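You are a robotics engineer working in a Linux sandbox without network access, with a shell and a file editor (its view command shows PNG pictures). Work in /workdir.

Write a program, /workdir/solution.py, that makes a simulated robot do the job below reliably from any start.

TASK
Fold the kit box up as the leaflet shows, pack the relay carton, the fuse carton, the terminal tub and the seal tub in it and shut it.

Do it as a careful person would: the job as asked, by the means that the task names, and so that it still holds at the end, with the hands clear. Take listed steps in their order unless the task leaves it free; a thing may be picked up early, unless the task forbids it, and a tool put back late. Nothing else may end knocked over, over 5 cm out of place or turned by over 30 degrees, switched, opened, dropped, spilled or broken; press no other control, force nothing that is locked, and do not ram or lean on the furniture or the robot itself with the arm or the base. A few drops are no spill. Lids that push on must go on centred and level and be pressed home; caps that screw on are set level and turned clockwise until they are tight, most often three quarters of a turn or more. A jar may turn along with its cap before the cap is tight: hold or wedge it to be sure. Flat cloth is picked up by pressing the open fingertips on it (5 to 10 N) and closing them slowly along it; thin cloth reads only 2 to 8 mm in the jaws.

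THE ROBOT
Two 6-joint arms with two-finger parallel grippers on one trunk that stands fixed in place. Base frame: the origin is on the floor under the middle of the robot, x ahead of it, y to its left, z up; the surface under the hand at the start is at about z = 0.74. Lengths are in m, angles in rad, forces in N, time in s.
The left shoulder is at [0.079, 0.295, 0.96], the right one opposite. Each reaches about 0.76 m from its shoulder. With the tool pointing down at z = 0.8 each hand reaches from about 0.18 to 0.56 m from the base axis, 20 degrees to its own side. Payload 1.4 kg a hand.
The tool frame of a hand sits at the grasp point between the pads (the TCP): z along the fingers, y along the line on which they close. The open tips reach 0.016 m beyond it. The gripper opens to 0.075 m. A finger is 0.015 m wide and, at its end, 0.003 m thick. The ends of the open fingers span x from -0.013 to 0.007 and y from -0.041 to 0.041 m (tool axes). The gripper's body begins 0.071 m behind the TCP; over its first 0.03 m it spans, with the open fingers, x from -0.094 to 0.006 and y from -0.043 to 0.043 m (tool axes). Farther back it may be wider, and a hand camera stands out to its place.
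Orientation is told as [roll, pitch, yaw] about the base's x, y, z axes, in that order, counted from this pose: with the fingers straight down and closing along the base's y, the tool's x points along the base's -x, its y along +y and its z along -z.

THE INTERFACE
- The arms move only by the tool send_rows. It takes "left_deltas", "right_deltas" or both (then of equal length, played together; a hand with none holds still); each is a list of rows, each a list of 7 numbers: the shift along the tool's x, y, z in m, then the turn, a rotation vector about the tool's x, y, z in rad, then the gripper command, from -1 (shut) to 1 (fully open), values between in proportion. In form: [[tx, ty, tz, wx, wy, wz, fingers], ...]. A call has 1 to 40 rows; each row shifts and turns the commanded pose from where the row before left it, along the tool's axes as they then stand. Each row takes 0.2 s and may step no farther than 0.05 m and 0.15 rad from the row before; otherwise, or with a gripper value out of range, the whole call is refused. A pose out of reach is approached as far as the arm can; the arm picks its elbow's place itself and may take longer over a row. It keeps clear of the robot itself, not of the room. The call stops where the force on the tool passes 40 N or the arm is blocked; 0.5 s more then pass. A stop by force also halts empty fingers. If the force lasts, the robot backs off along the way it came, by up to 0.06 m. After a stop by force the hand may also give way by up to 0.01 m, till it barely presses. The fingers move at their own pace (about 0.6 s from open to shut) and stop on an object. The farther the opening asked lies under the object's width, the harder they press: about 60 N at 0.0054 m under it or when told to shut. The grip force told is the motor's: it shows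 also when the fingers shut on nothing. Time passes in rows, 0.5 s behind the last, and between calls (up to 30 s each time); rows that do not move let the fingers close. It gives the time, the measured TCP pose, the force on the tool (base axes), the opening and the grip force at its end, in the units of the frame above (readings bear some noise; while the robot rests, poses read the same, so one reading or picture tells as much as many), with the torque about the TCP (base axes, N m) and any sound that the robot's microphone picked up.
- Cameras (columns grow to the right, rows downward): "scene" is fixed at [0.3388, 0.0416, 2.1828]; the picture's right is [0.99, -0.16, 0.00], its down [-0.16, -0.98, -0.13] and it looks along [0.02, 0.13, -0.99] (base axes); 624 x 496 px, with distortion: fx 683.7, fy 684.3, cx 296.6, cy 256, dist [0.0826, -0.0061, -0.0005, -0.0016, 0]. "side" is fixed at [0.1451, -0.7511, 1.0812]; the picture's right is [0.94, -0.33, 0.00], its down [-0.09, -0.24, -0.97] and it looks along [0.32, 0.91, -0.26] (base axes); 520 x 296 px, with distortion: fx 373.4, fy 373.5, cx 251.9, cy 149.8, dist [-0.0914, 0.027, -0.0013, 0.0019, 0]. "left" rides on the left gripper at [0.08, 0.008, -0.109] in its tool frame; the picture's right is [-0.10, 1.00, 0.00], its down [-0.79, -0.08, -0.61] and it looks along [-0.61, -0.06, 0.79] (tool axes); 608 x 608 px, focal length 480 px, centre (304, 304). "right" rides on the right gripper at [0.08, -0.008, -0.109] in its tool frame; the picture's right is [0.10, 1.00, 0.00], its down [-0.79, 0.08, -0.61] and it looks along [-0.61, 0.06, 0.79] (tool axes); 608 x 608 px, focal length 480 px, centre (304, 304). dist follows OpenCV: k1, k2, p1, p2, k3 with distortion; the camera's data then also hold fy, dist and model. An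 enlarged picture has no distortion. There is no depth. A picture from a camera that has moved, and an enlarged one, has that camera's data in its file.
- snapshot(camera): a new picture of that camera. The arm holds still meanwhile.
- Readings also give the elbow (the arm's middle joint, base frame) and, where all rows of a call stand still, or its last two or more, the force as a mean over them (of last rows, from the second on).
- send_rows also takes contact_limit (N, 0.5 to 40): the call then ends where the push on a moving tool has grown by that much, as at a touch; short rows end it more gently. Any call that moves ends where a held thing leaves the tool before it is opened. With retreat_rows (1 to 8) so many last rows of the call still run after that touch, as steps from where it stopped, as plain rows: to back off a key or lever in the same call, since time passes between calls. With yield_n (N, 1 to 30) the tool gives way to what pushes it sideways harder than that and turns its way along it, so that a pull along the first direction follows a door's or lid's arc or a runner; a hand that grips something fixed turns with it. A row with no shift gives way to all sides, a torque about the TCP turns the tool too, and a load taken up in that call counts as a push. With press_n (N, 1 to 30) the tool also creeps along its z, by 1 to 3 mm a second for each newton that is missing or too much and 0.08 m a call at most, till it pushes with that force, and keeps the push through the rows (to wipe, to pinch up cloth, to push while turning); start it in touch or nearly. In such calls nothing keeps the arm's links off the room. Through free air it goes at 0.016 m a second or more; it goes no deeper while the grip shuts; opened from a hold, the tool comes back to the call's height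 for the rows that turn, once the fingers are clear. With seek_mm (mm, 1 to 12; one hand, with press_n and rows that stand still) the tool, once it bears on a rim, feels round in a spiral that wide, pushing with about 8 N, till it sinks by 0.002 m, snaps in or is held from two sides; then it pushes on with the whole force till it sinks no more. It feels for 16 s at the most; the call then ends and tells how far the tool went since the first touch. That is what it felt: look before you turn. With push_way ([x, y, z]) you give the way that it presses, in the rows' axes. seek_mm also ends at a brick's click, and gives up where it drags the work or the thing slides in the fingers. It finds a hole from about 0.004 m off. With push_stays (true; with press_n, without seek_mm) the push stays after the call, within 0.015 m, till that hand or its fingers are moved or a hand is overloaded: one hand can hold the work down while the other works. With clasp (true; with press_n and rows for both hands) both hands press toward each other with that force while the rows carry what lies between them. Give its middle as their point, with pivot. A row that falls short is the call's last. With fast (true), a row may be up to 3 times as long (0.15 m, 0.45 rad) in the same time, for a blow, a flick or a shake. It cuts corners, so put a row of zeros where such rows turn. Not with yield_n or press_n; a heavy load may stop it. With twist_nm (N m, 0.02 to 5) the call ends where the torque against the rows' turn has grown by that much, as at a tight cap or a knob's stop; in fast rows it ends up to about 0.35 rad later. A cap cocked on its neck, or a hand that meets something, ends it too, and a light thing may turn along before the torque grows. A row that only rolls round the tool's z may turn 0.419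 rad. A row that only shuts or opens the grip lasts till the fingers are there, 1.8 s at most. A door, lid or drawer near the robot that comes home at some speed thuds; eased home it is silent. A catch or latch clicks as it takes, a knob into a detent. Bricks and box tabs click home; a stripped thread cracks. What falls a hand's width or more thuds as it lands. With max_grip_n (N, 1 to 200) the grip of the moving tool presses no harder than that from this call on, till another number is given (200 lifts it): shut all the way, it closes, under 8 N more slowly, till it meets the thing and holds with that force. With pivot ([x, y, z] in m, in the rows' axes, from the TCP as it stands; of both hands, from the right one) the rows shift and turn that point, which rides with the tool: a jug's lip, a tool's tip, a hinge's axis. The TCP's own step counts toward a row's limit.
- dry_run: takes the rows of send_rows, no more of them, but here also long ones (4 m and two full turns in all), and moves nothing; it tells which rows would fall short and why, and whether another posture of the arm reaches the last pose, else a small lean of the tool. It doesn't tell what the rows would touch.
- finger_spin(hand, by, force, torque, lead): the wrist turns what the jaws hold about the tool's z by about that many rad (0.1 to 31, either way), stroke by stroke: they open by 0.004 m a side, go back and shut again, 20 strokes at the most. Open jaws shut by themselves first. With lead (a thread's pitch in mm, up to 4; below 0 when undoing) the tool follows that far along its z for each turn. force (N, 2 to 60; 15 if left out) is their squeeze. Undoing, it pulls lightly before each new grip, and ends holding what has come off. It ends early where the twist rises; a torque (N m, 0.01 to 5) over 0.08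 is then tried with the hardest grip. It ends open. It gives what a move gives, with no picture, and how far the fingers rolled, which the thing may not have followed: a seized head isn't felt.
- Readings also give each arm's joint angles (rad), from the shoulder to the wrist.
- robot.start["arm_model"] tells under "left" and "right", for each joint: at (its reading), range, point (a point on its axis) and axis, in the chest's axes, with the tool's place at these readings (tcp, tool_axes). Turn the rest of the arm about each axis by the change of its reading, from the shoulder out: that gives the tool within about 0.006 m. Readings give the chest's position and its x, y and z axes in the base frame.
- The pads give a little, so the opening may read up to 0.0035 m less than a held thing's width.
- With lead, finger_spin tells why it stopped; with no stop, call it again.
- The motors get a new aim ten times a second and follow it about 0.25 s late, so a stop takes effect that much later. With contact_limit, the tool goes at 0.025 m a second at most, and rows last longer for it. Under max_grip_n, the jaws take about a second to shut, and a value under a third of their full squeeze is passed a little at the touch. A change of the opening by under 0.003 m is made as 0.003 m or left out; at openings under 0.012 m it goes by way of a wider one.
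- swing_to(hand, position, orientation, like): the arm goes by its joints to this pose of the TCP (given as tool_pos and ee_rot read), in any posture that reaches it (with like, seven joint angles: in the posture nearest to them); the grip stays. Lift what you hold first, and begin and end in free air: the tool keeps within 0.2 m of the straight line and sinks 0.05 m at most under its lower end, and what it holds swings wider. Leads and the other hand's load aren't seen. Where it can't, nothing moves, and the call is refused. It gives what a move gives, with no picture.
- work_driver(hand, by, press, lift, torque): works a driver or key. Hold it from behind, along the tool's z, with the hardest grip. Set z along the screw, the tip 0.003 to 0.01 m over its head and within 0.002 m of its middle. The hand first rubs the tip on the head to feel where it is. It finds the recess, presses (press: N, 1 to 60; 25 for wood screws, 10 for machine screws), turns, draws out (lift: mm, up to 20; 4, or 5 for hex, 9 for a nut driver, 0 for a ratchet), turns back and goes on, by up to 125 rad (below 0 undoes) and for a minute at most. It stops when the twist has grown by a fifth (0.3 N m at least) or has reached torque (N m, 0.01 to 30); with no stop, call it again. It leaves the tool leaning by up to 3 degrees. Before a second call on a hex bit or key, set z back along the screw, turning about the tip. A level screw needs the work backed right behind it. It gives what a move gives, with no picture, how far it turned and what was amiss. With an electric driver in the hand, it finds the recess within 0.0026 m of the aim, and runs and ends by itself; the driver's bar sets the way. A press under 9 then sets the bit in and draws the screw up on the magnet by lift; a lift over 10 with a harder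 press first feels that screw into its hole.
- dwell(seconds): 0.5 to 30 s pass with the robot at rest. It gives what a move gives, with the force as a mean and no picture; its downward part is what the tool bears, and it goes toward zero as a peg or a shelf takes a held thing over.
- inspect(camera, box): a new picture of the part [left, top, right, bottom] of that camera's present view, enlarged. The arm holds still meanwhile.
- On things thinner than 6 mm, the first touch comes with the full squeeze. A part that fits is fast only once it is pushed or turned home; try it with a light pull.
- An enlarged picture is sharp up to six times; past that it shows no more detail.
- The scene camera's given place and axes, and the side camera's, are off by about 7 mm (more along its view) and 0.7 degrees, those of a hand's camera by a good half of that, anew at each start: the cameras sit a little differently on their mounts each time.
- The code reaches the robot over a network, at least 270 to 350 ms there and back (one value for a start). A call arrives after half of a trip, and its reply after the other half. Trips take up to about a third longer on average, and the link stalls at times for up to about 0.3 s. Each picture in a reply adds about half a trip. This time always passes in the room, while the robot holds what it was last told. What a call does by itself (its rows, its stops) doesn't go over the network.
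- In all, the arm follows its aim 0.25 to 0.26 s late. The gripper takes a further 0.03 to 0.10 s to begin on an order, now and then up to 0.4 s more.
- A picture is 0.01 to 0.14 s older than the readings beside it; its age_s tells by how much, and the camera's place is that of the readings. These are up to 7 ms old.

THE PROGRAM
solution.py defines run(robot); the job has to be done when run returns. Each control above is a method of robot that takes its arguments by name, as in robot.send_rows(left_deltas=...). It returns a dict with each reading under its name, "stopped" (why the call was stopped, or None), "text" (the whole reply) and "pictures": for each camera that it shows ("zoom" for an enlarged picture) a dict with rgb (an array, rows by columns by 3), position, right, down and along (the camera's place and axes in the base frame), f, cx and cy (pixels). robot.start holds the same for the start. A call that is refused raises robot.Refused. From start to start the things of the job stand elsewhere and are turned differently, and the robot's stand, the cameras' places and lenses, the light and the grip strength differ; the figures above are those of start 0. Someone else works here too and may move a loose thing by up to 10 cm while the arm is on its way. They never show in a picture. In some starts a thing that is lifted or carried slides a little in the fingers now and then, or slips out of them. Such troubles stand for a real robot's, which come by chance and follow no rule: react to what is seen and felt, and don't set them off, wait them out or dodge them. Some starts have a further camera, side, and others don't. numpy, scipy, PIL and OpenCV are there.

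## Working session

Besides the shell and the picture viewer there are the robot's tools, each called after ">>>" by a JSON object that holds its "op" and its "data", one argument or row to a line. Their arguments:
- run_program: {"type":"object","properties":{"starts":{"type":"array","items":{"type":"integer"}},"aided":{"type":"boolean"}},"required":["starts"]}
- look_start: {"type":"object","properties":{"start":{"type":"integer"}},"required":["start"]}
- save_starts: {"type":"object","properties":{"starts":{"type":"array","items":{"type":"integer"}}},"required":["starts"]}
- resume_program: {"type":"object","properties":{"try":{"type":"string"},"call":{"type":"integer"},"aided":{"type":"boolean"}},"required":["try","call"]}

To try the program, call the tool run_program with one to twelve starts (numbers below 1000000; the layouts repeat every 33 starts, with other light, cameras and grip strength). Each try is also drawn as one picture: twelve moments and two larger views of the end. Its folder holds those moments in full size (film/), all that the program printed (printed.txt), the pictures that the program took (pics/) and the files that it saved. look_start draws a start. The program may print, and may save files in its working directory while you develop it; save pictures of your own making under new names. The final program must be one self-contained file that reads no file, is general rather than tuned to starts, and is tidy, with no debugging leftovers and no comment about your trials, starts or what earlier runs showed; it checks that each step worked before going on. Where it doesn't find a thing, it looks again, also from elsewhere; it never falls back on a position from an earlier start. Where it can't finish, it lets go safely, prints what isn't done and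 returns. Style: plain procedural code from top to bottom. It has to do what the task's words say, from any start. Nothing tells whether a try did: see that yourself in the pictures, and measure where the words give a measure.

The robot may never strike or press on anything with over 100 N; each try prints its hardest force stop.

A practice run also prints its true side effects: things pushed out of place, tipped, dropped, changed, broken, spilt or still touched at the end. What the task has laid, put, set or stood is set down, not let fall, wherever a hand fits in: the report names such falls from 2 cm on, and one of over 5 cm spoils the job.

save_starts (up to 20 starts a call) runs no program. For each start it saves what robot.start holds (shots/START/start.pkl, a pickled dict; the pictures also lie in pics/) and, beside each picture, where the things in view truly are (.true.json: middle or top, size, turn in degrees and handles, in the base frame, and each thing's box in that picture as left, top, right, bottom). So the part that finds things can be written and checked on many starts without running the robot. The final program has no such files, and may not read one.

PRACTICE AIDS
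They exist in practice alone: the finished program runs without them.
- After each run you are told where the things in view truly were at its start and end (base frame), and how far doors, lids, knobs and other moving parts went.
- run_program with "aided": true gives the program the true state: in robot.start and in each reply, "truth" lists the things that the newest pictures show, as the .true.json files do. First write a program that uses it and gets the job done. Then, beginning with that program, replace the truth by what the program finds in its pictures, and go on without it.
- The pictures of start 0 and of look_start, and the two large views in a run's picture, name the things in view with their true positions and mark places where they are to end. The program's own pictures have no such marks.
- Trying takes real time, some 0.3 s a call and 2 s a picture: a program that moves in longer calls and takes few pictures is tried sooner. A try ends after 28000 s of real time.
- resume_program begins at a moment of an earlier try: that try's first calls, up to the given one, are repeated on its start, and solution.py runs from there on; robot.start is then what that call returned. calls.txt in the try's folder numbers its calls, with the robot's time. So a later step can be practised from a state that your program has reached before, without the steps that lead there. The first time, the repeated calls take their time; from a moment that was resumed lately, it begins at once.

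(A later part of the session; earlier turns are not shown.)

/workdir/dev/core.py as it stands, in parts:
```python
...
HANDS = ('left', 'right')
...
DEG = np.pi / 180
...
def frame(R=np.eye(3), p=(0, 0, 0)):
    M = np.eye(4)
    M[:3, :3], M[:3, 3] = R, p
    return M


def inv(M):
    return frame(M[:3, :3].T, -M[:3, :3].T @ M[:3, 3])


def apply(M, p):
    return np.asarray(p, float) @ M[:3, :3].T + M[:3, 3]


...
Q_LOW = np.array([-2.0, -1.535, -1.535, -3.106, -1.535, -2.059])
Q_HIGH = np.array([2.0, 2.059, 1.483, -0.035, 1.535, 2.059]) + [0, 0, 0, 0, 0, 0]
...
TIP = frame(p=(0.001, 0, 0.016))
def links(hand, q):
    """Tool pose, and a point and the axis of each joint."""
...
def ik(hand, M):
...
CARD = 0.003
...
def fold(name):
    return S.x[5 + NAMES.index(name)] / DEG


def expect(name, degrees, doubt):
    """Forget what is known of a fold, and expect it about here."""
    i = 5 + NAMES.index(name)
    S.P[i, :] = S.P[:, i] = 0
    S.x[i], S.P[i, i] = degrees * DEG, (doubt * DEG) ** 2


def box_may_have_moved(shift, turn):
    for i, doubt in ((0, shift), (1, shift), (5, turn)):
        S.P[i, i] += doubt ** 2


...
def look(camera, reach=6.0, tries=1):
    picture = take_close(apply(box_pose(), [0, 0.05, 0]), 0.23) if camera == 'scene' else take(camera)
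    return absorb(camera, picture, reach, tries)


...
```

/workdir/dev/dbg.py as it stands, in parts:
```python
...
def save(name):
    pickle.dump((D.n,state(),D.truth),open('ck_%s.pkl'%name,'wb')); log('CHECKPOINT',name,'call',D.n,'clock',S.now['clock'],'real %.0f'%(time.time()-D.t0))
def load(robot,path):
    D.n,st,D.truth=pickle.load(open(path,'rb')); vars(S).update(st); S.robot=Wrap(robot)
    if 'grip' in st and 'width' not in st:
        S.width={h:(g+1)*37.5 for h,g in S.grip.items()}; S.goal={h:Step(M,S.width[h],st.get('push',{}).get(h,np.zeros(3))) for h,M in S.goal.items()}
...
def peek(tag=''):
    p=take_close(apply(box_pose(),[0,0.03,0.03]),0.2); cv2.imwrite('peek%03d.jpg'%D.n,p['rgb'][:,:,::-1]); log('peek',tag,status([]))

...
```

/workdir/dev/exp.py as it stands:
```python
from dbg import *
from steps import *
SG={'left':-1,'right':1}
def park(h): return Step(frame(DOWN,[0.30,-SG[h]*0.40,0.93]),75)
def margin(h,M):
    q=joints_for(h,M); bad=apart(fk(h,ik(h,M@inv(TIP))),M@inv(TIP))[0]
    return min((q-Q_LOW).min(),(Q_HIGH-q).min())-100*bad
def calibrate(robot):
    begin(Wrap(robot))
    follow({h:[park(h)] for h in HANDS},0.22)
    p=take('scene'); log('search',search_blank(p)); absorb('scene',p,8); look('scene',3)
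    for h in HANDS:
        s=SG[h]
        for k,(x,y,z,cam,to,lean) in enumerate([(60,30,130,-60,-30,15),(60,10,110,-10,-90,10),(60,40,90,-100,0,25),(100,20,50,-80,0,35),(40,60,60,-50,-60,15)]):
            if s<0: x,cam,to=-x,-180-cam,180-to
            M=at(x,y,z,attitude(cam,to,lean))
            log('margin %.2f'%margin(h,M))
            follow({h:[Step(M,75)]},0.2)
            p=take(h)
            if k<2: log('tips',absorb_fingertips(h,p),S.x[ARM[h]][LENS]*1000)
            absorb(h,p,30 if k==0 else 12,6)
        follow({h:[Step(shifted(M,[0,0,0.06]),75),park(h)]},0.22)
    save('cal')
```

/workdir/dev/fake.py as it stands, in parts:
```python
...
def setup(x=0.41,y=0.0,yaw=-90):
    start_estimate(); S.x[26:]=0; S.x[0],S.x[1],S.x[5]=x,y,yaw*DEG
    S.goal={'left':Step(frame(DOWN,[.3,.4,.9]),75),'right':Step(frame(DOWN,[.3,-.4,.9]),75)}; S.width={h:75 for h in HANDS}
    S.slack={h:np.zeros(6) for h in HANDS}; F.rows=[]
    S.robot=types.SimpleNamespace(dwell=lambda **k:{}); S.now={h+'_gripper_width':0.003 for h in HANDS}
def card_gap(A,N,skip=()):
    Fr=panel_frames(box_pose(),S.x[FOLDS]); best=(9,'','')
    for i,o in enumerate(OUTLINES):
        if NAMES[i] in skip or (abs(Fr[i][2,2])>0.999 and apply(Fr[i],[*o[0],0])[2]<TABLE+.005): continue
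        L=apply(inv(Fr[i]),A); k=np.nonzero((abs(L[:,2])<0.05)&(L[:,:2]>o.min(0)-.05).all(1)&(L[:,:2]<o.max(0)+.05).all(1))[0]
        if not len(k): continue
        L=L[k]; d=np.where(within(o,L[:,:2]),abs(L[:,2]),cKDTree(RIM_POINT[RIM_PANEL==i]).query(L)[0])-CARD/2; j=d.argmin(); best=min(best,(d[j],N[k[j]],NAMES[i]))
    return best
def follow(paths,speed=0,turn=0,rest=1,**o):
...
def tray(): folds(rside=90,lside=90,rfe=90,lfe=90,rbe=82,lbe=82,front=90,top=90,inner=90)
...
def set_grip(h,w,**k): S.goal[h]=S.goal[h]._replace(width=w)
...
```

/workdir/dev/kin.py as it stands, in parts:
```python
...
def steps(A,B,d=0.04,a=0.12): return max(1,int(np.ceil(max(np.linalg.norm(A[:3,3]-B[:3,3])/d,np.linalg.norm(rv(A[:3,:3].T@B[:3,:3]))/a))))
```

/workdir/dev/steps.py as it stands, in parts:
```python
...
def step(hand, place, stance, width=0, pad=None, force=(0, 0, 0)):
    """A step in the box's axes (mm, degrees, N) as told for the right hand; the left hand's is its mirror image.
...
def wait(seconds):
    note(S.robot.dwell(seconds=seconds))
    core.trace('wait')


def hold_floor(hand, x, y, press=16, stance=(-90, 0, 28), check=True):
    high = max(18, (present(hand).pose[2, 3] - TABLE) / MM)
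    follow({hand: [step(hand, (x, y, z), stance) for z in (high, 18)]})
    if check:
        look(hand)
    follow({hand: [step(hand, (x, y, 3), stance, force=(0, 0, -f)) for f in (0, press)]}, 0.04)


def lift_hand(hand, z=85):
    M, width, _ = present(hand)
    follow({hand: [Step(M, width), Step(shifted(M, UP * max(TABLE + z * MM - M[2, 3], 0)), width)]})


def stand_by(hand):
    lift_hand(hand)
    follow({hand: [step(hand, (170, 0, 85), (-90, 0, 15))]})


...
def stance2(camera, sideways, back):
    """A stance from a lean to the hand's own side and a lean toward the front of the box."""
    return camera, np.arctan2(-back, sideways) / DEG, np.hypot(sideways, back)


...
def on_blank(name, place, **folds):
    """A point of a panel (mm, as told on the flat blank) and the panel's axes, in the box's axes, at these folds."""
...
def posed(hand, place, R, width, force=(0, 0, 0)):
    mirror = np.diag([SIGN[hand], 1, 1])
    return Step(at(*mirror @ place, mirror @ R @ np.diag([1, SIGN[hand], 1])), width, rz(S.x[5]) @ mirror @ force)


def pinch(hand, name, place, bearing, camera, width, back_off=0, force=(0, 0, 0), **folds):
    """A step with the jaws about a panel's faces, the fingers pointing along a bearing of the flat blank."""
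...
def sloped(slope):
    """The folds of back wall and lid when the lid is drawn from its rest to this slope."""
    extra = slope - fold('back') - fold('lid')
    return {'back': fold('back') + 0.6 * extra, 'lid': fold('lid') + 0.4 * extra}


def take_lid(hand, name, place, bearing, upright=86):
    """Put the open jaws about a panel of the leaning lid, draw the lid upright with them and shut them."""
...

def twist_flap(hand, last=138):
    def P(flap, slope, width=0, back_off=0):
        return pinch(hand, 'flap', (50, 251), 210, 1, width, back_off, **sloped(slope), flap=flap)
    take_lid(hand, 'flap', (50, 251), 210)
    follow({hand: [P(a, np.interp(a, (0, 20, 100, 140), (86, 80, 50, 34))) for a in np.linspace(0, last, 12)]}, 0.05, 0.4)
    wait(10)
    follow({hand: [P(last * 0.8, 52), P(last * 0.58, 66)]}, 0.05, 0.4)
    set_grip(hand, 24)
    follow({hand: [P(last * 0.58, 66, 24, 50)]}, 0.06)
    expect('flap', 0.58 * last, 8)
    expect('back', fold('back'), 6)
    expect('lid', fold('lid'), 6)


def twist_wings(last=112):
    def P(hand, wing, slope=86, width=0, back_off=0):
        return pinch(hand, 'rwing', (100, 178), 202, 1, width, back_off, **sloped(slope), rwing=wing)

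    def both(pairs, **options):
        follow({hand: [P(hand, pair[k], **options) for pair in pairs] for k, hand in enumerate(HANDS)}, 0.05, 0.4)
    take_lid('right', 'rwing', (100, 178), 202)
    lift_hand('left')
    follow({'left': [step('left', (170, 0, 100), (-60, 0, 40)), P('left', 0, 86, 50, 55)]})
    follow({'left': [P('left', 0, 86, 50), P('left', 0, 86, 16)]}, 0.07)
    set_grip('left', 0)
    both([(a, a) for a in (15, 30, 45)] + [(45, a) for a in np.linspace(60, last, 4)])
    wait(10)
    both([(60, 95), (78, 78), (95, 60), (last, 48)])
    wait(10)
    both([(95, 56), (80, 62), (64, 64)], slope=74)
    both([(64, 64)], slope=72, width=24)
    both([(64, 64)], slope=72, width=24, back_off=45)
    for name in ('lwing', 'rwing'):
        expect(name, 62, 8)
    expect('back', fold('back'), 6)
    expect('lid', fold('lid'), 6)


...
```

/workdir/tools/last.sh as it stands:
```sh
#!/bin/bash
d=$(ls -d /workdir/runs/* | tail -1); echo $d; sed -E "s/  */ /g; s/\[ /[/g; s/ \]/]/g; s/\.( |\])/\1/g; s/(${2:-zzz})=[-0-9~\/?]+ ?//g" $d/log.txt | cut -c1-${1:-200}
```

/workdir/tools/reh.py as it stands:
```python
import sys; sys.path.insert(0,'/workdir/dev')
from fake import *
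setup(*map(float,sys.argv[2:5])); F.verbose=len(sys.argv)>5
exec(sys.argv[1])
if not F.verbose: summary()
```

```bash
cd /workdir && tools/last.sh 250 'rside|lside|rfe|lfe|front|top|inner|rbe|lbe'
```

```text
/workdir/runs/043_start24
[200] look scene True fit 0.84 n 495 0.2s jump box [391 4.1] -89.1 (396 5 741 y-89 t0) back=41~2/? lid=21~2/? rwing=67~1/64 lwing=63~7/63 flap=83~7/?
[201] both L[-126.3 111.1 97.8] e[-2.5 -12.3 -7.8] F[0 2 1] w0 R[125.4 123.6 105.1] e[1.7 0.2 -0.6] F[2 -9 -1] w0 | back=41 lid=20 rwing=64 lwing=63 flap=79 (396 5 741 y-89 t0)
[202] look left False fit 0.20 n 211 0.1s jump [0 0 0] box [391 4.1] -89.1 (396 5 741 y-89 t0) back=41~2/41 lid=21~2/20 rwing=67~1/64 lwing=63~7/63 flap=83~7/79
[203] look right True fit 0.69 n 265 0.1s jump [-0.2 -0.2 -0.1] box [390.7 4.2] -89.1 (396 5 741 y-89 t0) back=42~1/41 lid=20~1/20 rwing=67~1/64 lwing=64~7/63 flap=84~7/79
[204] both L[-71.6 116 126.1] e[12.2 2.9 15.7] F[-5 -3 1] w0 R[75.4 114 106.4] e[-8.4 0.9 -4] F[2 8 -1] w0 | back=38 lid=22 rwing=94 lwing=65 flap=93 (385 6 742 y-86 t0)
[205] both L[-60 51.5 127.3] e[23.8 0.1 11.5] F[-3 -10 -2] w0 R[63.9 49.1 114.6] e[-19.8 -2.3 -1.1] F[-1 6 -1] w0 | back=33 lid=19 rwing=66 lwing=56 flap=81 (316 -32 756 y-66 t12)
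[206] both L[-65.4 -11.9 87.6] e[18.4 -14.9 -4.9] F[-1 -2 -2] w0 R[63.9 -2.9 91.6] e[-19.9 -5.9 -0.9] F[-1 5 0] w0 | back=32 lid=19 rwing=66 lwing=56 (316 -32 755 y-66 t12)
[207] both L[-60.6 -13.1 74.9] e[23.1 -3.8 4.3] F[0 2 1] w0 R[61.8 -13.8 73.8] e[-21.9 -4.5 3.3] F[-1 3 2] w0 | back=32 lid=18 rwing=66 lwing=56 flap=77 (319 -26 749 y-71 t7)
[208] both L[-61 -16.8 58.3] e[22.8 -4.4 3.9] F[0 1 1] w0 R[61.7 -16.5 57.1] e[-22.1 -4.2 2.7] F[0 0 1] w0 | back=32 lid=18 rwing=66 lwing=56 (320 -26 755 y-71 t12)
[209] wait | back=32 lid=18 rwing=66 lwing=56 (320 -26 755 y-71 t12) t593 real 33
[210] both L[-111.1 -15.1 52.8] e[2.7 -2.8 -1.6] F[2 3 -2] w0 R[113.9 -12.8 52.2] e[0.1 -0.5 -2.2] F[-2 2 -2] w0 | back=32 lid=18 rwing=66 lwing=56 (321 -27 752 y-70 t9)
[211] wait | back=32 lid=18 rwing=66 lwing=56 (321 -27 752 y-70 t9) t599 real 41
[212] look scene False fit 0.01 n 432 0.1s jump box [390.7 4.2] -89.1 (321 -27 752 y-70 t9) back=88~4/32 lid=70~10/18 rwing=88~3/66 lwing=88~3/56 flap=84~7/?
[213] peek | back=32 lid=18 rwing=66 lwing=56 (321 -27 752 y-70 t9)
[213] CHECKPOINT lowered call 213 clock 598.9 real 45
```

```bash
cd /workdir
python3 - <<'E'
s=open('dev/steps.py').read()
s=s[:s.index('def twist_wings')]
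s=s.replace("def twist_flap(hand, last=138):","def twist_flap(hand, last=114):").replace("(0, 20, 100, 140), (86, 80, 50, 34)","(0, 20, 114), (86, 80, 54)").replace("P(last * 0.8, 52), P(last * 0.58, 66)","P(last * 0.8, 60), P(last * 0.58, 68)").replace("P(last * 0.58, 66, 24, 50)","P(last * 0.58, 68, 24, 50)")
s+='''def twist_wing(hand, last=106):
    def P(wing, slope=84, width=0, back_off=0):
        return pinch(hand, 'rwing', (100, 178), 202, 1, width, back_off, **sloped(slope), rwing=wing)
    take_lid(hand, 'rwing', (100, 178), 202, 84)
    follow({hand: [P(a) for a in np.linspace(15, last, 7)]}, 0.05, 0.4)
    wait(5)
    follow({hand: [P(80, 78), P(58, 72)]}, 0.05, 0.4)
    set_grip(hand, 24)
    follow({hand: [P(58, 70, 24, 35)]}, 0.06)
    expect(hand[0] + 'wing', 58, 8)
    expect('back', fold('back'), 4)
    expect('lid', fold('lid'), 4)


def hem_wing(hand, gap=18, seconds=10):
    """Slide the jaws over the lid's edge from the side, so that they lay the wing over against the lid."""
    def P(x, front, width, push=0, slope=None):
        folds = sloped(slope or fold('back') + fold('lid'))
        point, axes = on_blank('lid', (x, 174, front - width / 2), **folds)
        along = pinch(hand, 'lid', (0, 0), 202, 1, width, **sloped(76)).pose
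        return posed(hand, point, np.eye(3), width, (-push, 0, 0))._replace(
            pose=frame(along[:3, :3], posed(hand, point, np.eye(3), width).pose[:3, 3]))
    follow({hand: [P(135, 19, 30)]}, 0.1)
    look(hand)
    follow({hand: [P(102, 19, 30), P(92, 19, 30, 1), P(80, 19, 30, 4)]}, 0.04)
    follow({hand: [P(68, 22, 28, 5, 72), P(56, 24, 26, 5, 76)]}, 0.03, rest=2)
    follow({hand: [P(55, gap - 1.5, gap, 3, 76)]}, 0.03)
    wait(seconds)
    follow({hand: [P(55, 28, 32, 0, 74), P(80, 26, 34, 0, 70), P(135, 24, 34)]}, 0.05)
    expect(hand[0] + 'wing', 87, 6)
    expect('back', fold('back'), 4)
    expect('lid', fold('lid'), 4)


def hold_tray(hand):
    hold_floor(hand, 32, -12, 18, stance2(20, 26, 14), False)
'''
open('dev/steps.py','w').write(s)
E
python3 tools/reh.py "tray(); F.verbose=False; stand_by('right'); hold_tray('left'); folds(back=43,lid=20,flap=65); F.verbose=True; F.ignore={'rwing','lwing'}; twist_wing('right'); hem_wing('right'); stand_by('left'); lift_hand('right',150); hold_tray('right'); twist_wing('left'); hem_wing('left')" 0.39 0 -90 v
```

```text
take_lid r     j 0.37 r5@0 gap 143 body/finger@0 x 363 cam z 60 cam 
take_lid r     j 0.35 r5@2 gap 139 body/finger@2 x 444 finger z 39 cam card 16 finger/lid@1
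twist_wing r   j 0.50 r5@0 gap -25 nose/nose@6 x 287 cam z 59 cam card 26 cam/top@6
twist_wing r   j 0.82 r3@0 gap 53 body/body@0 x 296 cam z 88 cam card 28 finger/lid@1
twist_wing r   j 0.86 r3@0 gap 102 nose/finger@0 x 313 cam z 118 cam 
hem_wing r     j 0.33 r4@0 gap 137 nose/finger@0 x 355 cam z 38 cam 
hem_wing r     j 0.29 r5@2 gap 149 body/finger@2 x 473 finger z 38 cam card 6 finger/lid@2
hem_wing r     j 0.29 r5@0 gap 113 CMD nose/finger@1 x 450 finger z 45 cam card 2 finger/lid@0
hem_wing r     j 0.32 r5@0 gap 123 body/finger@0 x 457 body z 47 cam card 9 finger/flap@0
hem_wing r     j 0.34 r5@2 gap 116 body/finger@0 x 449 finger z 39 cam card -1 finger/lid@1
lift_hand l    j 0.87 l3@0 gap 172 body/finger@0 x 276 body z 59 body card 10 finger/inner@0
stand_by l     j 0.73 l4@0 gap 196 finger/finger@0 x 342 finger z 155 cam 
lift_hand r    j 0.16 r4@1 gap 284 body/finger@1 x 469 finger z 39 cam 
hold_floor r   j 0.61 r5@0 gap 124 body/body@1 x 80 fore z 74 body card 20 finger/inner@1
hold_floor r   j 0.80 r3@1 gap 134 body/body@0 x 276 body z 59 body card 10 finger/inner@0
take_lid l     j 0.37 l5@0 gap 144 finger/body@0 x 363 cam z 60 cam 
take_lid l     j 0.35 l5@2 gap 140 finger/body@2 x 444 finger z 39 cam card 16 finger/lid@1
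twist_wing l   j 0.50 l5@0 gap -25 nose/nose@6 x 287 cam z 59 cam card 26 cam/top@6
twist_wing l   j 0.82 l3@0 gap 53 body/nose@0 x 296 cam z 88 cam card 28 finger/lid@1
twist_wing l   j 0.86 l3@0 gap 102 finger/nose@0 x 312 cam z 118 cam 
hem_wing l     j 0.33 l4@0 gap 137 finger/nose@0 x 355 cam z 38 cam 
hem_wing l     j 0.29 l5@2 gap 149 finger/body@2 x 473 finger z 38 cam card 5 finger/lid@2
hem_wing l     j 0.29 l5@0 gap 113 CMD finger/nose@1 x 450 finger z 45 cam card 2 finger/lid@0
hem_wing l     j 0.32 l5@0 gap 123 finger/body@0 x 457 body z 47 cam card 9 finger/flap@0
hem_wing l     j 0.34 l5@2 gap 116 finger/body@0 x 449 finger z 39 cam card -1 finger/lid@1
```

```bash
cd /workdir && cat > tools/holdsearch.py <<'E'
import sys,itertools; sys.path.insert(0,'/workdir/dev')
from fake import *
setup(.39,0,-90); tray(); res=[]; folds(back=56,lid=28,flap=65)
R=pinch('right','rwing',(100,178),202,1,0,rwing=106); qR=ik('right',R.pose@inv(TIP))
for x,y,cam,side,back in itertools.product((30,40),(-10,-25),(-110,-90,-60,-30),(28,35),(0,12)):
    st=step('left',(x,y,3),stance2(cam,side,back)); q=ik('left',st.pose@inv(TIP)); A,N,r=clash.arm('left',q,3)
    m=np.minimum(q-Q_LOW,Q_HIGH-q).min(); c=card_gap(A,N); g=clash.gap(q,3,qR,3)
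    res.append((round(g[0]*1000),round(c[0]*1000),x,y,cam,side,back,float(round(m,2)),c[2],str(g[1])))
for r in sorted(res,key=lambda r:-min(r[0]/5,r[1]))[:8]: print(r)
E
python3 tools/holdsearch.py
```

```text
(40, 5, 30, -25, -90, 28, 0, 1.11, 'lside', 'fore')
(44, 4, 30, -10, -90, 28, 12, 1.03, 'lside', 'nose')
(36, 4, 30, -25, -90, 28, 12, 0.96, 'lside', 'nose')
(18, 6, 30, -10, -60, 28, 12, 1.05, 'lside', 'body')
(18, 6, 30, -25, -60, 28, 0, 1.12, 'lside', 'fore')
(14, 5, 30, -10, -30, 35, 12, 0.94, 'lside', 'nose')
(12, 3, 30, -25, -30, 35, 0, 1.02, 'lside', 'body')
(10, 6, 30, -25, -60, 28, 12, 0.98, 'lside', 'nose')
```

```bash
cd /workdir && python3 - <<'E'
s=open('dev/steps.py').read()
s=s.replace("def twist_wing(hand, last=106):","def twist_wing(hand, last=103):")
s=s.replace("""    hold_floor(hand, 32, -12, 18, stance2(20, 26, 14), False)
""","""    lift_hand(hand, 70)
    hold_floor(hand, 27, -12, 18, stance2(-95, 28, 11), False)
""")
open('dev/steps.py','w').write(s)
E
python3 tools/reh.py "tray(); stand_by('right'); hold_floor('left', 32, -12, 18, stance2(20, 26, 14), False); folds(back=48,lid=19); F.ignore={'rwing','lwing'}; twist_flap('right'); hold_tray('left'); twist_wing('right'); hem_wing('right'); stand_by('left'); stand_by('right'); hold_tray('right'); twist_wing('left'); hem_wing('left')" 0.39 0 -90
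cat > solution.py <<'E'
import sys; sys.path.insert(0,'/workdir/dev')
from exp import *
def run(robot):
    load(robot,'/workdir/runs/041_start24/ck_raised.pkl')
    twist_flap('right'); hold_tray('left'); twist_wing('right')
    save('twisted')
    hem_wing('right'); wait(1); look('scene',10); peek()
    save('hem1')
    stand_by('left'); stand_by('right'); hold_tray('right'); twist_wing('left'); hem_wing('left')
    stand_by('left'); stand_by('right'); look('scene',10); peek()
    save('wings')
E
```

```text
lift_hand      j 0.34 r5@0 gap 96 body/finger@1 x 80 fore z 44 cam card 7 finger/lside@0
stand_by       j 0.54 r4@0 gap 226 body/finger@0 x 324 finger z 90 cam 
hold_floor     j 0.65 l4@0 gap 124 body/body@1 x 38 fore z 54 body card 7 finger/rside@0
take_lid       j 0.35 l5@2 gap 95 nose/finger@2 x 199 fore z 44 cam card 2 finger/flap@1
twist_flap     j 0.24 r4@11 gap 63 nose/finger@8 x 122 fore z 98 body card -1 finger/flap@9
twist_wing     j 0.50 r5@0 gap 58 nose/fore@6 x 285 cam z 60 cam card 21 finger/lid@1
hem_wing       j 0.29 r5@0 gap 94 finger/body@0 x 352 cam z 42 cam card -1 finger/lid@0
```

>>> {"op": "resume_program", "data": {
  "try": "041_start24",
  "call": 168,
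  "aided": true
}}

```text
start 24: the program ran to its end; ended at 642 s after 60 calls; force stops 0; side effects: none; picture: runs/044_start24/film.png
truly, at the start (base frame, m): kit box middle [0.393, 0.037, 0.741], turned -81.0 degrees; relay carton middle [0.569, 0.239, 0.755], turned -139.0 degrees; kit box inside top [0.395, 0.038, 0.743], turned -81.0 degrees; fuse carton middle [0.562, 0.323, 0.75], turned -135.0 degrees; terminal tub middle [0.363, -0.221, 0.753], turned -41.0 degrees; seal tub middle [0.435, -0.215, 0.751], turned 36.0 degrees; kit box right front ear middle [0.321, -0.084, 0.741], turned to -0.0 degrees (shut 90.0, open 0.0); kit box right side middle [0.411, -0.069, 0.741], turned to 0.0 degrees (shut 90.0, open 0.0); kit box front wall middle [0.306, 0.023, 0.741], turned to -0.0 degrees (shut 90.0, open 0.0); kit box wall top middle [0.281, 0.019, 0.741], turned to -0.0 degrees (shut 90.0, open 0.0); kit box inner wall middle [0.257, 0.015, 0.741], turned to -0.0 degrees (shut 90.0, open 0.0); kit box right back ear middle [0.497, -0.055, 0.741], turned to 0.0 degrees (shut 90.0, open 0.0); kit box back wall middle [0.48, 0.052, 0.741], turned to -0.0 degrees (shut 90.0, open 0.0); kit box left front ear middle [0.286, 0.129, 0.741], turned to -0.0 degrees (shut 90.0, open 0.0); kit box left side middle [0.375, 0.144, 0.741], turned to 0.0 degrees (shut 90.0, open 0.0); kit box right lid wing middle [0.581, -0.031, 0.741], turned to 0.0 degrees (shut 90.0, open 0.0)
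truly, at the end (base frame, m): kit box middle [0.403, 0.002, 0.741], turned -92.0 degrees; relay carton middle [0.569, 0.239, 0.755], turned -139.0 degrees; kit box inside top [0.405, 0.002, 0.743], turned -92.0 degrees; fuse carton middle [0.562, 0.323, 0.75], turned -135.0 degrees; terminal tub middle [0.363, -0.221, 0.753], turned -41.0 degrees; seal tub middle [0.435, -0.215, 0.751], turned 36.0 degrees; kit box right side middle [0.4, -0.085, 0.763], turned to 88.7 degrees (shut 90.0, open 0.0); kit box left side middle [0.406, 0.088, 0.763], turned to 91.7 degrees (shut 90.0, open 0.0); kit box right lid wing middle [0.508, -0.092, 0.838], turned to 58.7 degrees (shut 90.0, open 0.0); kit box right back ear middle [0.465, -0.063, 0.763], turned to 88.6 degrees (shut 90.0, open 0.0); kit box left lid wing middle [0.514, 0.089, 0.838], turned to 57.5 degrees (shut 90.0, open 0.0); kit box right front ear middle [0.338, -0.056, 0.764], turned to 89.5 degrees (shut 90.0, open 0.0); kit box left back ear middle [0.469, 0.061, 0.762], turned to 88.0 degrees (shut 90.0, open 0.0); kit box wall top middle [0.34, 0.004, 0.785], turned to 83.3 degrees (shut 90.0, open 0.0); kit box inner wall middle [0.343, 0.004, 0.764], turned to 95.7 degrees (shut 90.0, open 0.0); kit box front wall middle [0.336, 0.004, 0.763], turned to 89.4 degrees (shut 90.0, open 0.0)
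truly, parts that move: kit box right front ear turns from 90 (shut) to 0 (open) degrees: -0 at the start, -0 to 89.5 on the way, 89.5 at the end; kit box right side turns from 90 (shut) to 0 (open) degrees: 0 at the start, 0 to 88.7 on the way, 88.7 at the end; kit box front wall turns from 90 (shut) to 0 (open) degrees: -0 at the start, -0 to 89.4 on the way, 89.4 at the end; kit box wall top turns from 90 (shut) to 0 (open) degrees: -0 at the start, -0 to 83.3 on the way, 83.3 at the end; kit box inner wall turns from 90 (shut) to 0 (open) degrees: -0 at the start, -0 to 95.7 on the way, 95.7 at the end; kit box right back ear turns from 90 (shut) to 0 (open) degrees: 0 at the start, 0 to 88.7 on the way, 88.6 at the end; kit box back wall turns from 90 (shut) to 0 (open) degrees: -0 at the start, -0.4 to 90.6 on the way, 48.2 at the end; kit box left front ear turns from 90 (shut) to 0 (open) degrees: -0 at the start, -0 to 89.6 on the way, 89.6 at the end
```

```bash
cd /workdir && tools/last.sh 200 'rside|lside|rfe|lfe|front|top|inner|rbe|lbe' | grep -E 'hem|wait|STOP|TEXT|CHECK|look|twist_wing'
```

```text
[170] look right True fit 0.84 n 197 0.1s jump [0.2 0.7 0.4] box [389.6 3.5] -89.4 (395 5 741 y-89 t0) back=50~1/48 lid=19~1/?
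[174] wait | back=34 lid=23 rwing=2 flap=110 (395 5 741 y-89 t0) t492 real 117
[182] look right True fit 0.71 n 106 0.1s jump [-1 -0.2 0.2] box [389 3.7] -89.4 (395 5 741 y-90 t0) back=49~1/47 lid=21~1/? flap=66~8/?
[184] TEXT ['the left forearm leant on something, up to 4 N']
[185] twist_wing R[80.2 77.1 102.6] e[2 -2.7 -5] F[4 -2 0] w2 | lid=28 rwing=102 flap=64 (395 5 741 y-90 t0)
[186] wait | lid=28 rwing=102 flap=64 (395 5 741 y-90 t0) t528 real 174
[187] twist_wing R[97.5 98.6 99.2] e[5.8 -2.4 -5] F[1 -5 0] w2 | back=49 lid=23 rwing=58 (395 5 741 y-90 t0)
[189] twist_wing R[110.1 81.4 122.5] e[1.2 -1.3 -2.6] F[-1 2 -1] w24 | back=48 rwing=58 (395 5 741 y-90 t0)
[189] CHECKPOINT twisted call 189 clock 534.6 real 186
[190] hem_wing R[137.3 112.1 93] e[2.3 -1.8 -2.5] F[-3 -6 0] w30 | back=48 rwing=58 (395 5 741 y-90 t0)
[191] look right True fit 0.88 n 74 0.1s jump [0.1 0.2 -1] box [388.8 3.7] -89.4 (395 5 741 y-90 t0) back=50~1/48 lid=19~2/? rwing=58~8/58 flap=66~8/?
[192] hem_wing R[83.9 112.9 91.6] e[3.9 -0.6 -4.5] F[7 5 -1] w30 | back=60 lid=22 rwing=59 (395 5 741 y-89 t0)
[193] hem_wing R[80 112.7 91.6] e[24 16 -9.9] F[11 6 -2] w27 | back=60 lid=22 rwing=59 (397 6 741 y-88 t0)
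[194] hem_wing R[78.1 112.1 91.9] e[23.1 12 -8.8] F[7 -7 1] w18 | back=59 lid=21 rwing=59 (398 7 741 y-88 t0)
[195] wait | back=59 lid=21 rwing=59 (398 7 741 y-87 t0) t556 real 218
[196] TEXT ['the left forearm leant on something, up to 6 N']
[196] hem_wing R[137.8 110.7 93.9] e[2.8 -0.1 -3.3] F[-2 -5 1] w35 | back=48 rwing=59 (398 7 741 y-87 t0)
[197] wait | back=48 rwing=59 (398 7 741 y-87 t0) t561 real 225
[198] look scene False fit 0.22 n 371 0.1s jump box [388.8 3.7] -89.4 (398 7 741 y-87 t0) back=50~4/48 lid=19~4/? rwing=87~6/59 flap=66~8/?
[199] CHECKPOINT hem1 call 199 clock 560.7 real 227
[208] look left True fit 0.50 n 162 0.1s jump [-0.1 -0.1 -0.8] box [389 3.8] -89.4 (398 7 741 y-87 t0) back=49~1/48 lid=18~2/18 rwing=87~6/? flap=66~8/?
[211] twist_wing L[-85.4 79.4 105.8] e[-7.2 0.9 -2.5] F[-5 -2 0] w2 | back=61 lid=23 lwing=102 flap=65 (398 7 741 y-87 t0)
[212] wait | back=61 lid=23 lwing=102 flap=65 (398 7 741 y-87 t0) t600 real 276
[213] twist_wing L[-97.1 100.8 101.4] e[-5.5 1 -3.8] F[-1 -3 0] w2 | back=53 lid=20 lwing=57 flap=65 (398 7 741 y-87 t0)
[215] twist_wing L[-109.6 80.2 124.8] e[-0.8 -1.4 -1.3] F[2 2 0] w24 | back=49 lwing=57 flap=65 (398 7 741 y-87 t0)
[216] hem_wing L[-136.1 116.4 92.6] e[-1.1 1 -2.7] F[-2 9 -1] w30 | back=49 lid=20 lwing=57 (398 7 741 y-87 t0)
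[217] look left False fit 0.27 n 97 0.1s jump [0 0 0] box [389 3.8] -89.4 (398 7 741 y-87 t0) back=49~4/49 lid=18~4/20 rwing=87~6/? lwing=58~8/57 flap=66~8/?
[218] hem_wing L[-88.5 117.2 90.6] e[-8.5 1.8 -4.7] F[-8 1 -1] w30 | back=59 lid=21 lwing=58 (399 6 741 y-88 t0)
[219] hem_wing L[-79.4 116.9 92.6] e[-23.4 20.4 -9.1] F[-12 9 -2] w27 | back=61 lid=21 lwing=58 (402 3 741 y-91 t0)
[220] hem_wing L[-77.4 115 93.7] e[-22.4 15.1 -7.2] F[-8 -4 1] w18 | back=61 lid=21 lwing=58 flap=66 (403 2 741 y-92 t0)
[221] wait | back=61 lid=21 lwing=58 flap=66 (403 2 741 y-92 t0) t627 real 318
[222] TEXT ['the right forearm leant on something, up to 6 N']
[222] hem_wing L[-138.5 111 90.8] e[-3.5 -1.6 -5.7] F[2 -6 0] w35 | back=48 rwing=59 lwing=58 (403 2 741 y-92 t0)
[227] look scene False fit 0.15 n 486 0.1s jump box [389 3.8] -89.4 (403 2 741 y-92 t0) back=49~4/48 lid=18~4/? rwing=87~6/59 lwing=87~6/58 flap=66~8/?
[228] CHECKPOINT wings call 228 clock 640.2 real 334
```

```bash
cd /workdir && cat > /tmp/a.py <<'E'
import sys,pickle; sys.path.insert(0,'/workdir/dev')
from core import *
np.set_printoptions(precision=0,suppress=True,linewidth=190)
f=open('runs/044_start24/lag.pkl','rb')
while True:
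    try: n,aim,q,r=pickle.load(f)
    except EOFError: break
    if n in (172,180,184,186,196,197,222):
        h='left' if n<200 else 'right'
        M,p,ax=links(h,q[h]); print(n,h,'elbow',p[2]*1000,'j4',p[3]*1000,'wrist',p[4]*1000,'nose',(p[4]-ax[4]*.088)*1000,'cam',apply(M,[.1,0,-.12])*1000,r[h+'_wrist_force'],q[h]/DEG)
E
python3 /tmp/a.py; grep -l "leant" runs/*/log.txt; grep -h leant runs/0[0-3]*/log.txt | head -5; cat runs/044_start24/calls.txt | sed -n 228,236p | cut -c1-150
```

```text
172 left elbow [ 192.  192. 1176.] j4 [314.  92. 979.] wrist [335.  75. 910.] nose [398.  23. 942.] cam [393. 188. 828.] [-2.3, 3.4, 24.0] [-39.  35.  30. -87.   9.  68.]
180 left elbow [ 234.  211. 1158.] j4 [386. 133. 972.] wrist [406. 123. 902.] nose [480.  85. 928.] cam [270.  82. 850.] [-0.9, 2.7, 24.4] [-27.  42.  20. -79.  18. -38.]
184 left elbow [ 234.  211. 1157.] j4 [386. 134. 971.] wrist [406. 123. 901.] nose [481.  85. 928.] cam [270.  82. 850.] [-1.8, 2.8, 23.8] [-27.  42.  20. -79.  18. -38.]
186 left elbow [ 234.  211. 1157.] j4 [386. 134. 971.] wrist [406. 124. 901.] nose [481.  86. 928.] cam [270.  82. 850.] [-2.2, 2.1, 23.3] [-27.  42.  20. -79.  18. -38.]
196 left elbow [ 236.  213. 1157.] j4 [387. 138. 970.] wrist [408. 127. 899.] nose [483.  90. 927.] cam [271.  83. 850.] [-0.3, 2.4, 23.3] [-26.  42.  20. -80.  19. -39.]
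197 left elbow [ 236.  213. 1157.] j4 [387. 137. 970.] wrist [408. 127. 899.] nose [483.  90. 927.] cam [272.  83. 850.] [-1.1, 3.2, 23.9] [-26.  42.  20. -80.  19. -39.]
222 right elbow [ 223. -210. 1165.] j4 [ 367. -130.  974.] wrist [ 392. -116.  906.] nose [463. -77. 940.] cam [258. -75. 848.] [-2.0, -1.6, 22.2] [ 29.  39.  24. -86. -18.  39.]
runs/044_start24/log.txt
228 641.2 s inspect
```

```bash
cd /workdir
python3 - <<'E'
s=open('dev/steps.py').read()
s=s[:s.index('def twist_wing')]
s+='''def twist_wings(last=113):
    def P(hand, wing, slope=86, width=0, back_off=0):
        return pinch(hand, 'rwing', (100, 178), 202, 1, width, back_off, **sloped(slope), rwing=wing)

    def both(pairs, **options):
        follow({hand: [P(hand, pair[k], **options) for pair in pairs] for k, hand in enumerate(HANDS)}, 0.05, 0.4)
    take_lid('right', 'rwing', (100, 178), 202)
    lift_hand('left')
    follow({'left': [step('left', (170, 0, 100), (-60, 0, 40)), P('left', 0, 86, 50, 55)]})
    follow({'left': [P('left', 0, 86, 50), P('left', 0, 86, 16)]}, 0.07)
    set_grip('left', 0)
    both([(a, a) for a in (15, 30, 45)] + [(45, a) for a in np.linspace(60, last, 4)])
    wait(10)
    both([(60, 95), (78, 78), (95, 60), (last, 48)])
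    wait(10)
    both([(95, 56), (80, 62), (64, 64)], slope=74)
    both([(64, 64)], slope=72, width=24)
    both([(64, 64)], slope=72, width=24, back_off=45)
    for name in ('lwing', 'rwing'):
        expect(name, 62, 8)
    expect('back', fold('back') - 3, 6)
    expect('lid', fold('lid'), 6)


def hem_wing(hand, gap=18, seconds=10):
    """Slide the jaws over the lid's edge from the side, so that they lay the wing over against the lid."""
    def P(x, front, width, push=0, drawn=0):
        point, _ = on_blank('lid', (x, 174, front - width / 2), **sloped(fold('back') + fold('lid') + drawn))
        there = posed(hand, point, np.eye(3), width, (-push, 0, 0))
        return there._replace(pose=frame(pinch(hand, 'lid', (0, 0), 202, 1, 0, **sloped(76)).pose[:3, :3], there.pose[:3, 3]))
    follow({hand: [P(135, 21, 32)]}, 0.1)
    look(hand)
    follow({hand: [P(102, 21, 32), P(94, 21, 32, 0, 1), P(87, 21, 32, 2, 8)]}, 0.03)
    follow({hand: [P(80, 21, 32, 4, 8), P(68, 22, 29, 5, 7)]}, 0.03)
    follow({hand: [P(56, 24, 26, 5, 10)]}, 0.03, rest=2)
    follow({hand: [P(55, gap - 1.5, gap, 3, 12)]}, 0.03)
    wait(seconds)
    follow({hand: [P(55, 28, 32, 0, 8), P(80, 26, 34, 0, 3), P(135, 24, 34)]}, 0.05)
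    expect(hand[0] + 'wing', 85, 10)
    expect('back', fold('back'), 4)
    expect('lid', fold('lid'), 4)


def hold_tray(hand):
    hold_floor(hand, 32, -12, 18, stance2(20, 26, 14), False)
'''
open('dev/steps.py','w').write(s)
s=open('dev/fake.py').read()
s=s.replace("def card_gap(A,N,skip=()):","def card_gap(A,N,skip=(),r=None):\n    r=np.where(np.isin(N,('fore','wrist','nose')),0.032,0)")
s=s.replace("-CARD/2; j=d.argmin()","-CARD/2-r[k]; j=d.argmin()")
open('dev/fake.py','w').write(s)
E
python3 tools/reh.py "tray(); stand_by('right');stand_by('left'); folds(back=41,lid=20,flap=79,rwing=64,lwing=64); hold_tray('left'); F.ignore={'rwing','lwing'};  hem_wing('right'); stand_by('left'); stand_by('right'); hold_tray('right'); hem_wing('left')" 0.39 0 -90
cat > solution.py <<'E'
import sys; sys.path.insert(0,'/workdir/dev')
from exp import *
def run(robot):
    load(robot,'/workdir/runs/041_start24/ck_wings.pkl')
    box_may_have_moved(0.003,0.02); look('scene',10)
    hold_tray('left'); hem_wing('right'); wait(1); peek()
    stand_by('left'); stand_by('right'); look('scene',10)
    save('hem1')
    hold_tray('right'); hem_wing('left')
    stand_by('left'); stand_by('right'); look('scene',10); peek()
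    save('hem2')
E
```

```text
lift_hand      j 0.33 r4@0 gap 175 body/finger@0 x 80 fore z 37 cam card 10 finger/inner@0
stand_by       j 0.54 l4@0 gap 198 finger/finger@0 x 324 finger z 86 cam 
hold_floor     j 0.80 l3@1 gap 124 body/body@1 x 276 body z 59 body card 10 finger/inner@0
hem_wing       j 0.29 r5@1 gap 120 CMD finger/nose@0 x 335 cam z 37 cam card -1 finger/lid@1
```

>>> {"op": "resume_program", "data": {
  "try": "041_start24",
  "call": 199,
  "aided": true
}}

```text
start 24: the program ran to its end; ended at 671 s after 34 calls; force stops 0; side effects: none; picture: runs/045_start24/film.png
truly, at the start (base frame, m): kit box middle [0.393, 0.037, 0.741], turned -81.0 degrees; relay carton middle [0.569, 0.239, 0.755], turned -139.0 degrees; kit box inside top [0.395, 0.038, 0.743], turned -81.0 degrees; fuse carton middle [0.562, 0.323, 0.75], turned -135.0 degrees; terminal tub middle [0.363, -0.221, 0.753], turned -41.0 degrees; seal tub middle [0.435, -0.215, 0.751], turned 36.0 degrees; kit box right front ear middle [0.321, -0.084, 0.741], turned to -0.0 degrees (shut 90.0, open 0.0); kit box right side middle [0.411, -0.069, 0.741], turned to 0.0 degrees (shut 90.0, open 0.0); kit box front wall middle [0.306, 0.023, 0.741], turned to -0.0 degrees (shut 90.0, open 0.0); kit box wall top middle [0.281, 0.019, 0.741], turned to -0.0 degrees (shut 90.0, open 0.0); kit box inner wall middle [0.257, 0.015, 0.741], turned to -0.0 degrees (shut 90.0, open 0.0); kit box right back ear middle [0.497, -0.055, 0.741], turned to 0.0 degrees (shut 90.0, open 0.0); kit box back wall middle [0.48, 0.052, 0.741], turned to -0.0 degrees (shut 90.0, open 0.0); kit box left front ear middle [0.286, 0.129, 0.741], turned to -0.0 degrees (shut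 90.0, open 0.0); kit box left side middle [0.375, 0.144, 0.741], turned to 0.0 degrees (shut 90.0, open 0.0); kit box right lid wing middle [0.581, -0.031, 0.741], turned to 0.0 degrees (shut 90.0, open 0.0)
truly, at the end (base frame, m): kit box middle [0.414, 0.001, 0.741], turned -93.0 degrees; relay carton middle [0.569, 0.239, 0.755], turned -139.0 degrees; kit box inside top [0.416, 0.001, 0.743], turned -93.0 degrees; fuse carton middle [0.562, 0.323, 0.75], turned -135.0 degrees; terminal tub middle [0.363, -0.221, 0.753], turned -41.0 degrees; seal tub middle [0.435, -0.215, 0.751], turned 36.0 degrees; kit box right side middle [0.41, -0.086, 0.763], turned to 88.7 degrees (shut 90.0, open 0.0); kit box left side middle [0.419, 0.087, 0.763], turned to 91.7 degrees (shut 90.0, open 0.0); kit box right front ear middle [0.348, -0.055, 0.764], turned to 89.6 degrees (shut 90.0, open 0.0); kit box right back ear middle [0.475, -0.065, 0.763], turned to 88.6 degrees (shut 90.0, open 0.0); kit box right lid wing middle [0.528, -0.094, 0.832], turned to 64.3 degrees (shut 90.0, open 0.0); kit box left back ear middle [0.482, 0.059, 0.762], turned to 87.8 degrees (shut 90.0, open 0.0); kit box left lid wing middle [0.538, 0.084, 0.832], turned to 63.7 degrees (shut 90.0, open 0.0); kit box wall top middle [0.351, 0.004, 0.785], turned to 83.3 degrees (shut 90.0, open 0.0); kit box inner wall middle [0.355, 0.004, 0.764], turned to 95.7 degrees (shut 90.0, open 0.0); kit box front wall middle [0.347, 0.005, 0.763], turned to 89.3 degrees (shut 90.0, open 0.0)
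truly, parts that move: kit box right front ear turns from 90 (shut) to 0 (open) degrees: -0 at the start, -0 to 89.6 on the way, 89.6 at the end; kit box right side turns from 90 (shut) to 0 (open) degrees: 0 at the start, 0 to 88.7 on the way, 88.7 at the end; kit box front wall turns from 90 (shut) to 0 (open) degrees: -0 at the start, -0 to 89.4 on the way, 89.3 at the end; kit box wall top turns from 90 (shut) to 0 (open) degrees: -0 at the start, -0 to 83.3 on the way, 83.3 at the end; kit box inner wall turns from 90 (shut) to 0 (open) degrees: -0 at the start, -0 to 95.7 on the way, 95.7 at the end; kit box right back ear turns from 90 (shut) to 0 (open) degrees: 0 at the start, 0 to 88.6 on the way, 88.6 at the end; kit box back wall turns from 90 (shut) to 0 (open) degrees: -0 at the start, -0 to 77 on the way, 40 at the end; kit box left front ear turns from 90 (shut) to 0 (open) degrees: -0 at the start, -0 to 89.6 on the way, 89.6 at the end
```

```bash
cd /workdir && tools/last.sh 200 'rside|lside|rfe|lfe|front|top|inner|rbe|lbe' | grep -E 'hem|wait|STOP|TEXT|CHECK|look|twist_wing'
```

```text
[200] look scene True fit 0.84 n 495 0.1s jump box [391 4.1] -89.1 (396 5 741 y-89 t0) back=41~2/? lid=21~2/? rwing=67~1/64 lwing=63~7/63 flap=83~7/?
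[203] hem_wing R[138.2 126 88.1] e[3.2 1.4 -1] F[-2 -4 1] w33 | back=41 rwing=64 (396 5 741 y-89 t0)
[204] look right True fit 0.69 n 80 0.1s jump [1.1 0.5 -0.9] box [391.2 4.2] -89.1 (396 5 741 y-89 t0) back=41~1/41 lid=21~1/? rwing=67~1/64 lwing=63~7/? flap=84~7/?
[205] hem_wing R[85.4 114 90.4] e[-1.6 0.3 -4.4] F[3 6 -1] w33 | back=59 lid=22 rwing=64 (396 5 741 y-89 t0)
[206] hem_wing R[79 118.2 88] e[11 5.5 -7] F[8 6 -1] w30 | back=57 lid=22 rwing=64 (398 7 741 y-88 t0)
[207] hem_wing R[71.2 114.8 90.1] e[15.2 9.7 -7.7] F[10 7 -2] w27 | back=63 lid=23 rwing=64 (402 10 741 y-85 t0)
[208] hem_wing R[70.9 115.3 88.6] e[15.9 9.8 -9.2] F[8 7 -2] w18 | back=60 lid=23 rwing=64 (402 10 741 y-85 t0)
[209] wait | back=61 lid=23 rwing=64 (403 11 741 y-84 t0) t603 real 40
[210] hem_wing R[135.3 122 88.7] e[0.3 -0.8 -1.4] F[-2 -6 1] w33 | back=40 rwing=64 (403 11 741 y-84 t0)
[211] wait | back=40 rwing=64 (403 11 741 y-84 t0) t608 real 47
[217] look scene False fit 0.15 n 490 0.1s jump box [391.2 4.2] -89.1 (403 11 741 y-84 t0) back=41~4/? lid=21~4/? rwing=85~10/64 lwing=63~7/63 flap=84~7/?
[217] CHECKPOINT hem1 call 217 clock 621.0 real 57
[220] hem_wing L[-134.8 126.4 89.5] e[0.2 1.7 0.3] F[2 0 2] w32 | back=40 lwing=63 (403 11 741 y-84 t0)
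[221] look left False fit 0.40 n 92 0.1s jump [0 0 0] box [391.2 4.2] -89.1 (403 11 741 y-84 t0) back=41~4/40 lid=21~4/20 rwing=85~10/? lwing=63~7/63 flap=84~7/?
[222] hem_wing L[-98.3 115.5 88.6] e[-11.3 1.9 -6.1] F[-7 5 -1] w32 | back=58 lid=22 lwing=64 flap=79 (403 11 741 y-84 t0)
[223] hem_wing L[-54.8 109 93.1] e[13.2 -3.7 -1.9] F[-2 5 -2] w29 | back=75 lid=26 lwing=64 flap=79 (414 1 741 y-93 t0)
[224] hem_wing L[-41.5 101.7 101.2] e[14.5 -3.4 3.4] F[-2 7 -2] w26 | back=77 lid=28 lwing=64 flap=79 (414 1 741 y-93 t0)
[225] hem_wing L[-41.2 102.3 103.4] e[13.8 -3.3 5.6] F[0 4 -2] w18 | back=75 lid=28 lwing=64 flap=79 (414 1 741 y-93 t0)
[226] wait | back=75 lid=28 lwing=64 flap=79 (414 1 741 y-93 t0) t654 real 92
[227] hem_wing L[-134.5 122 90.5] e[0.5 -0.9 0.4] F[1 -5 1] w32 | back=40 lid=20 lwing=64 (414 1 741 y-93 t0)
[232] look scene False fit 0.13 n 492 0.1s jump box [391.2 4.2] -89.1 (414 1 741 y-93 t0) back=41~4/40 lid=21~4/? rwing=85~10/64 lwing=85~10/64 flap=84~7/?
[233] CHECKPOINT hem2 call 233 clock 669.4 real 109
```

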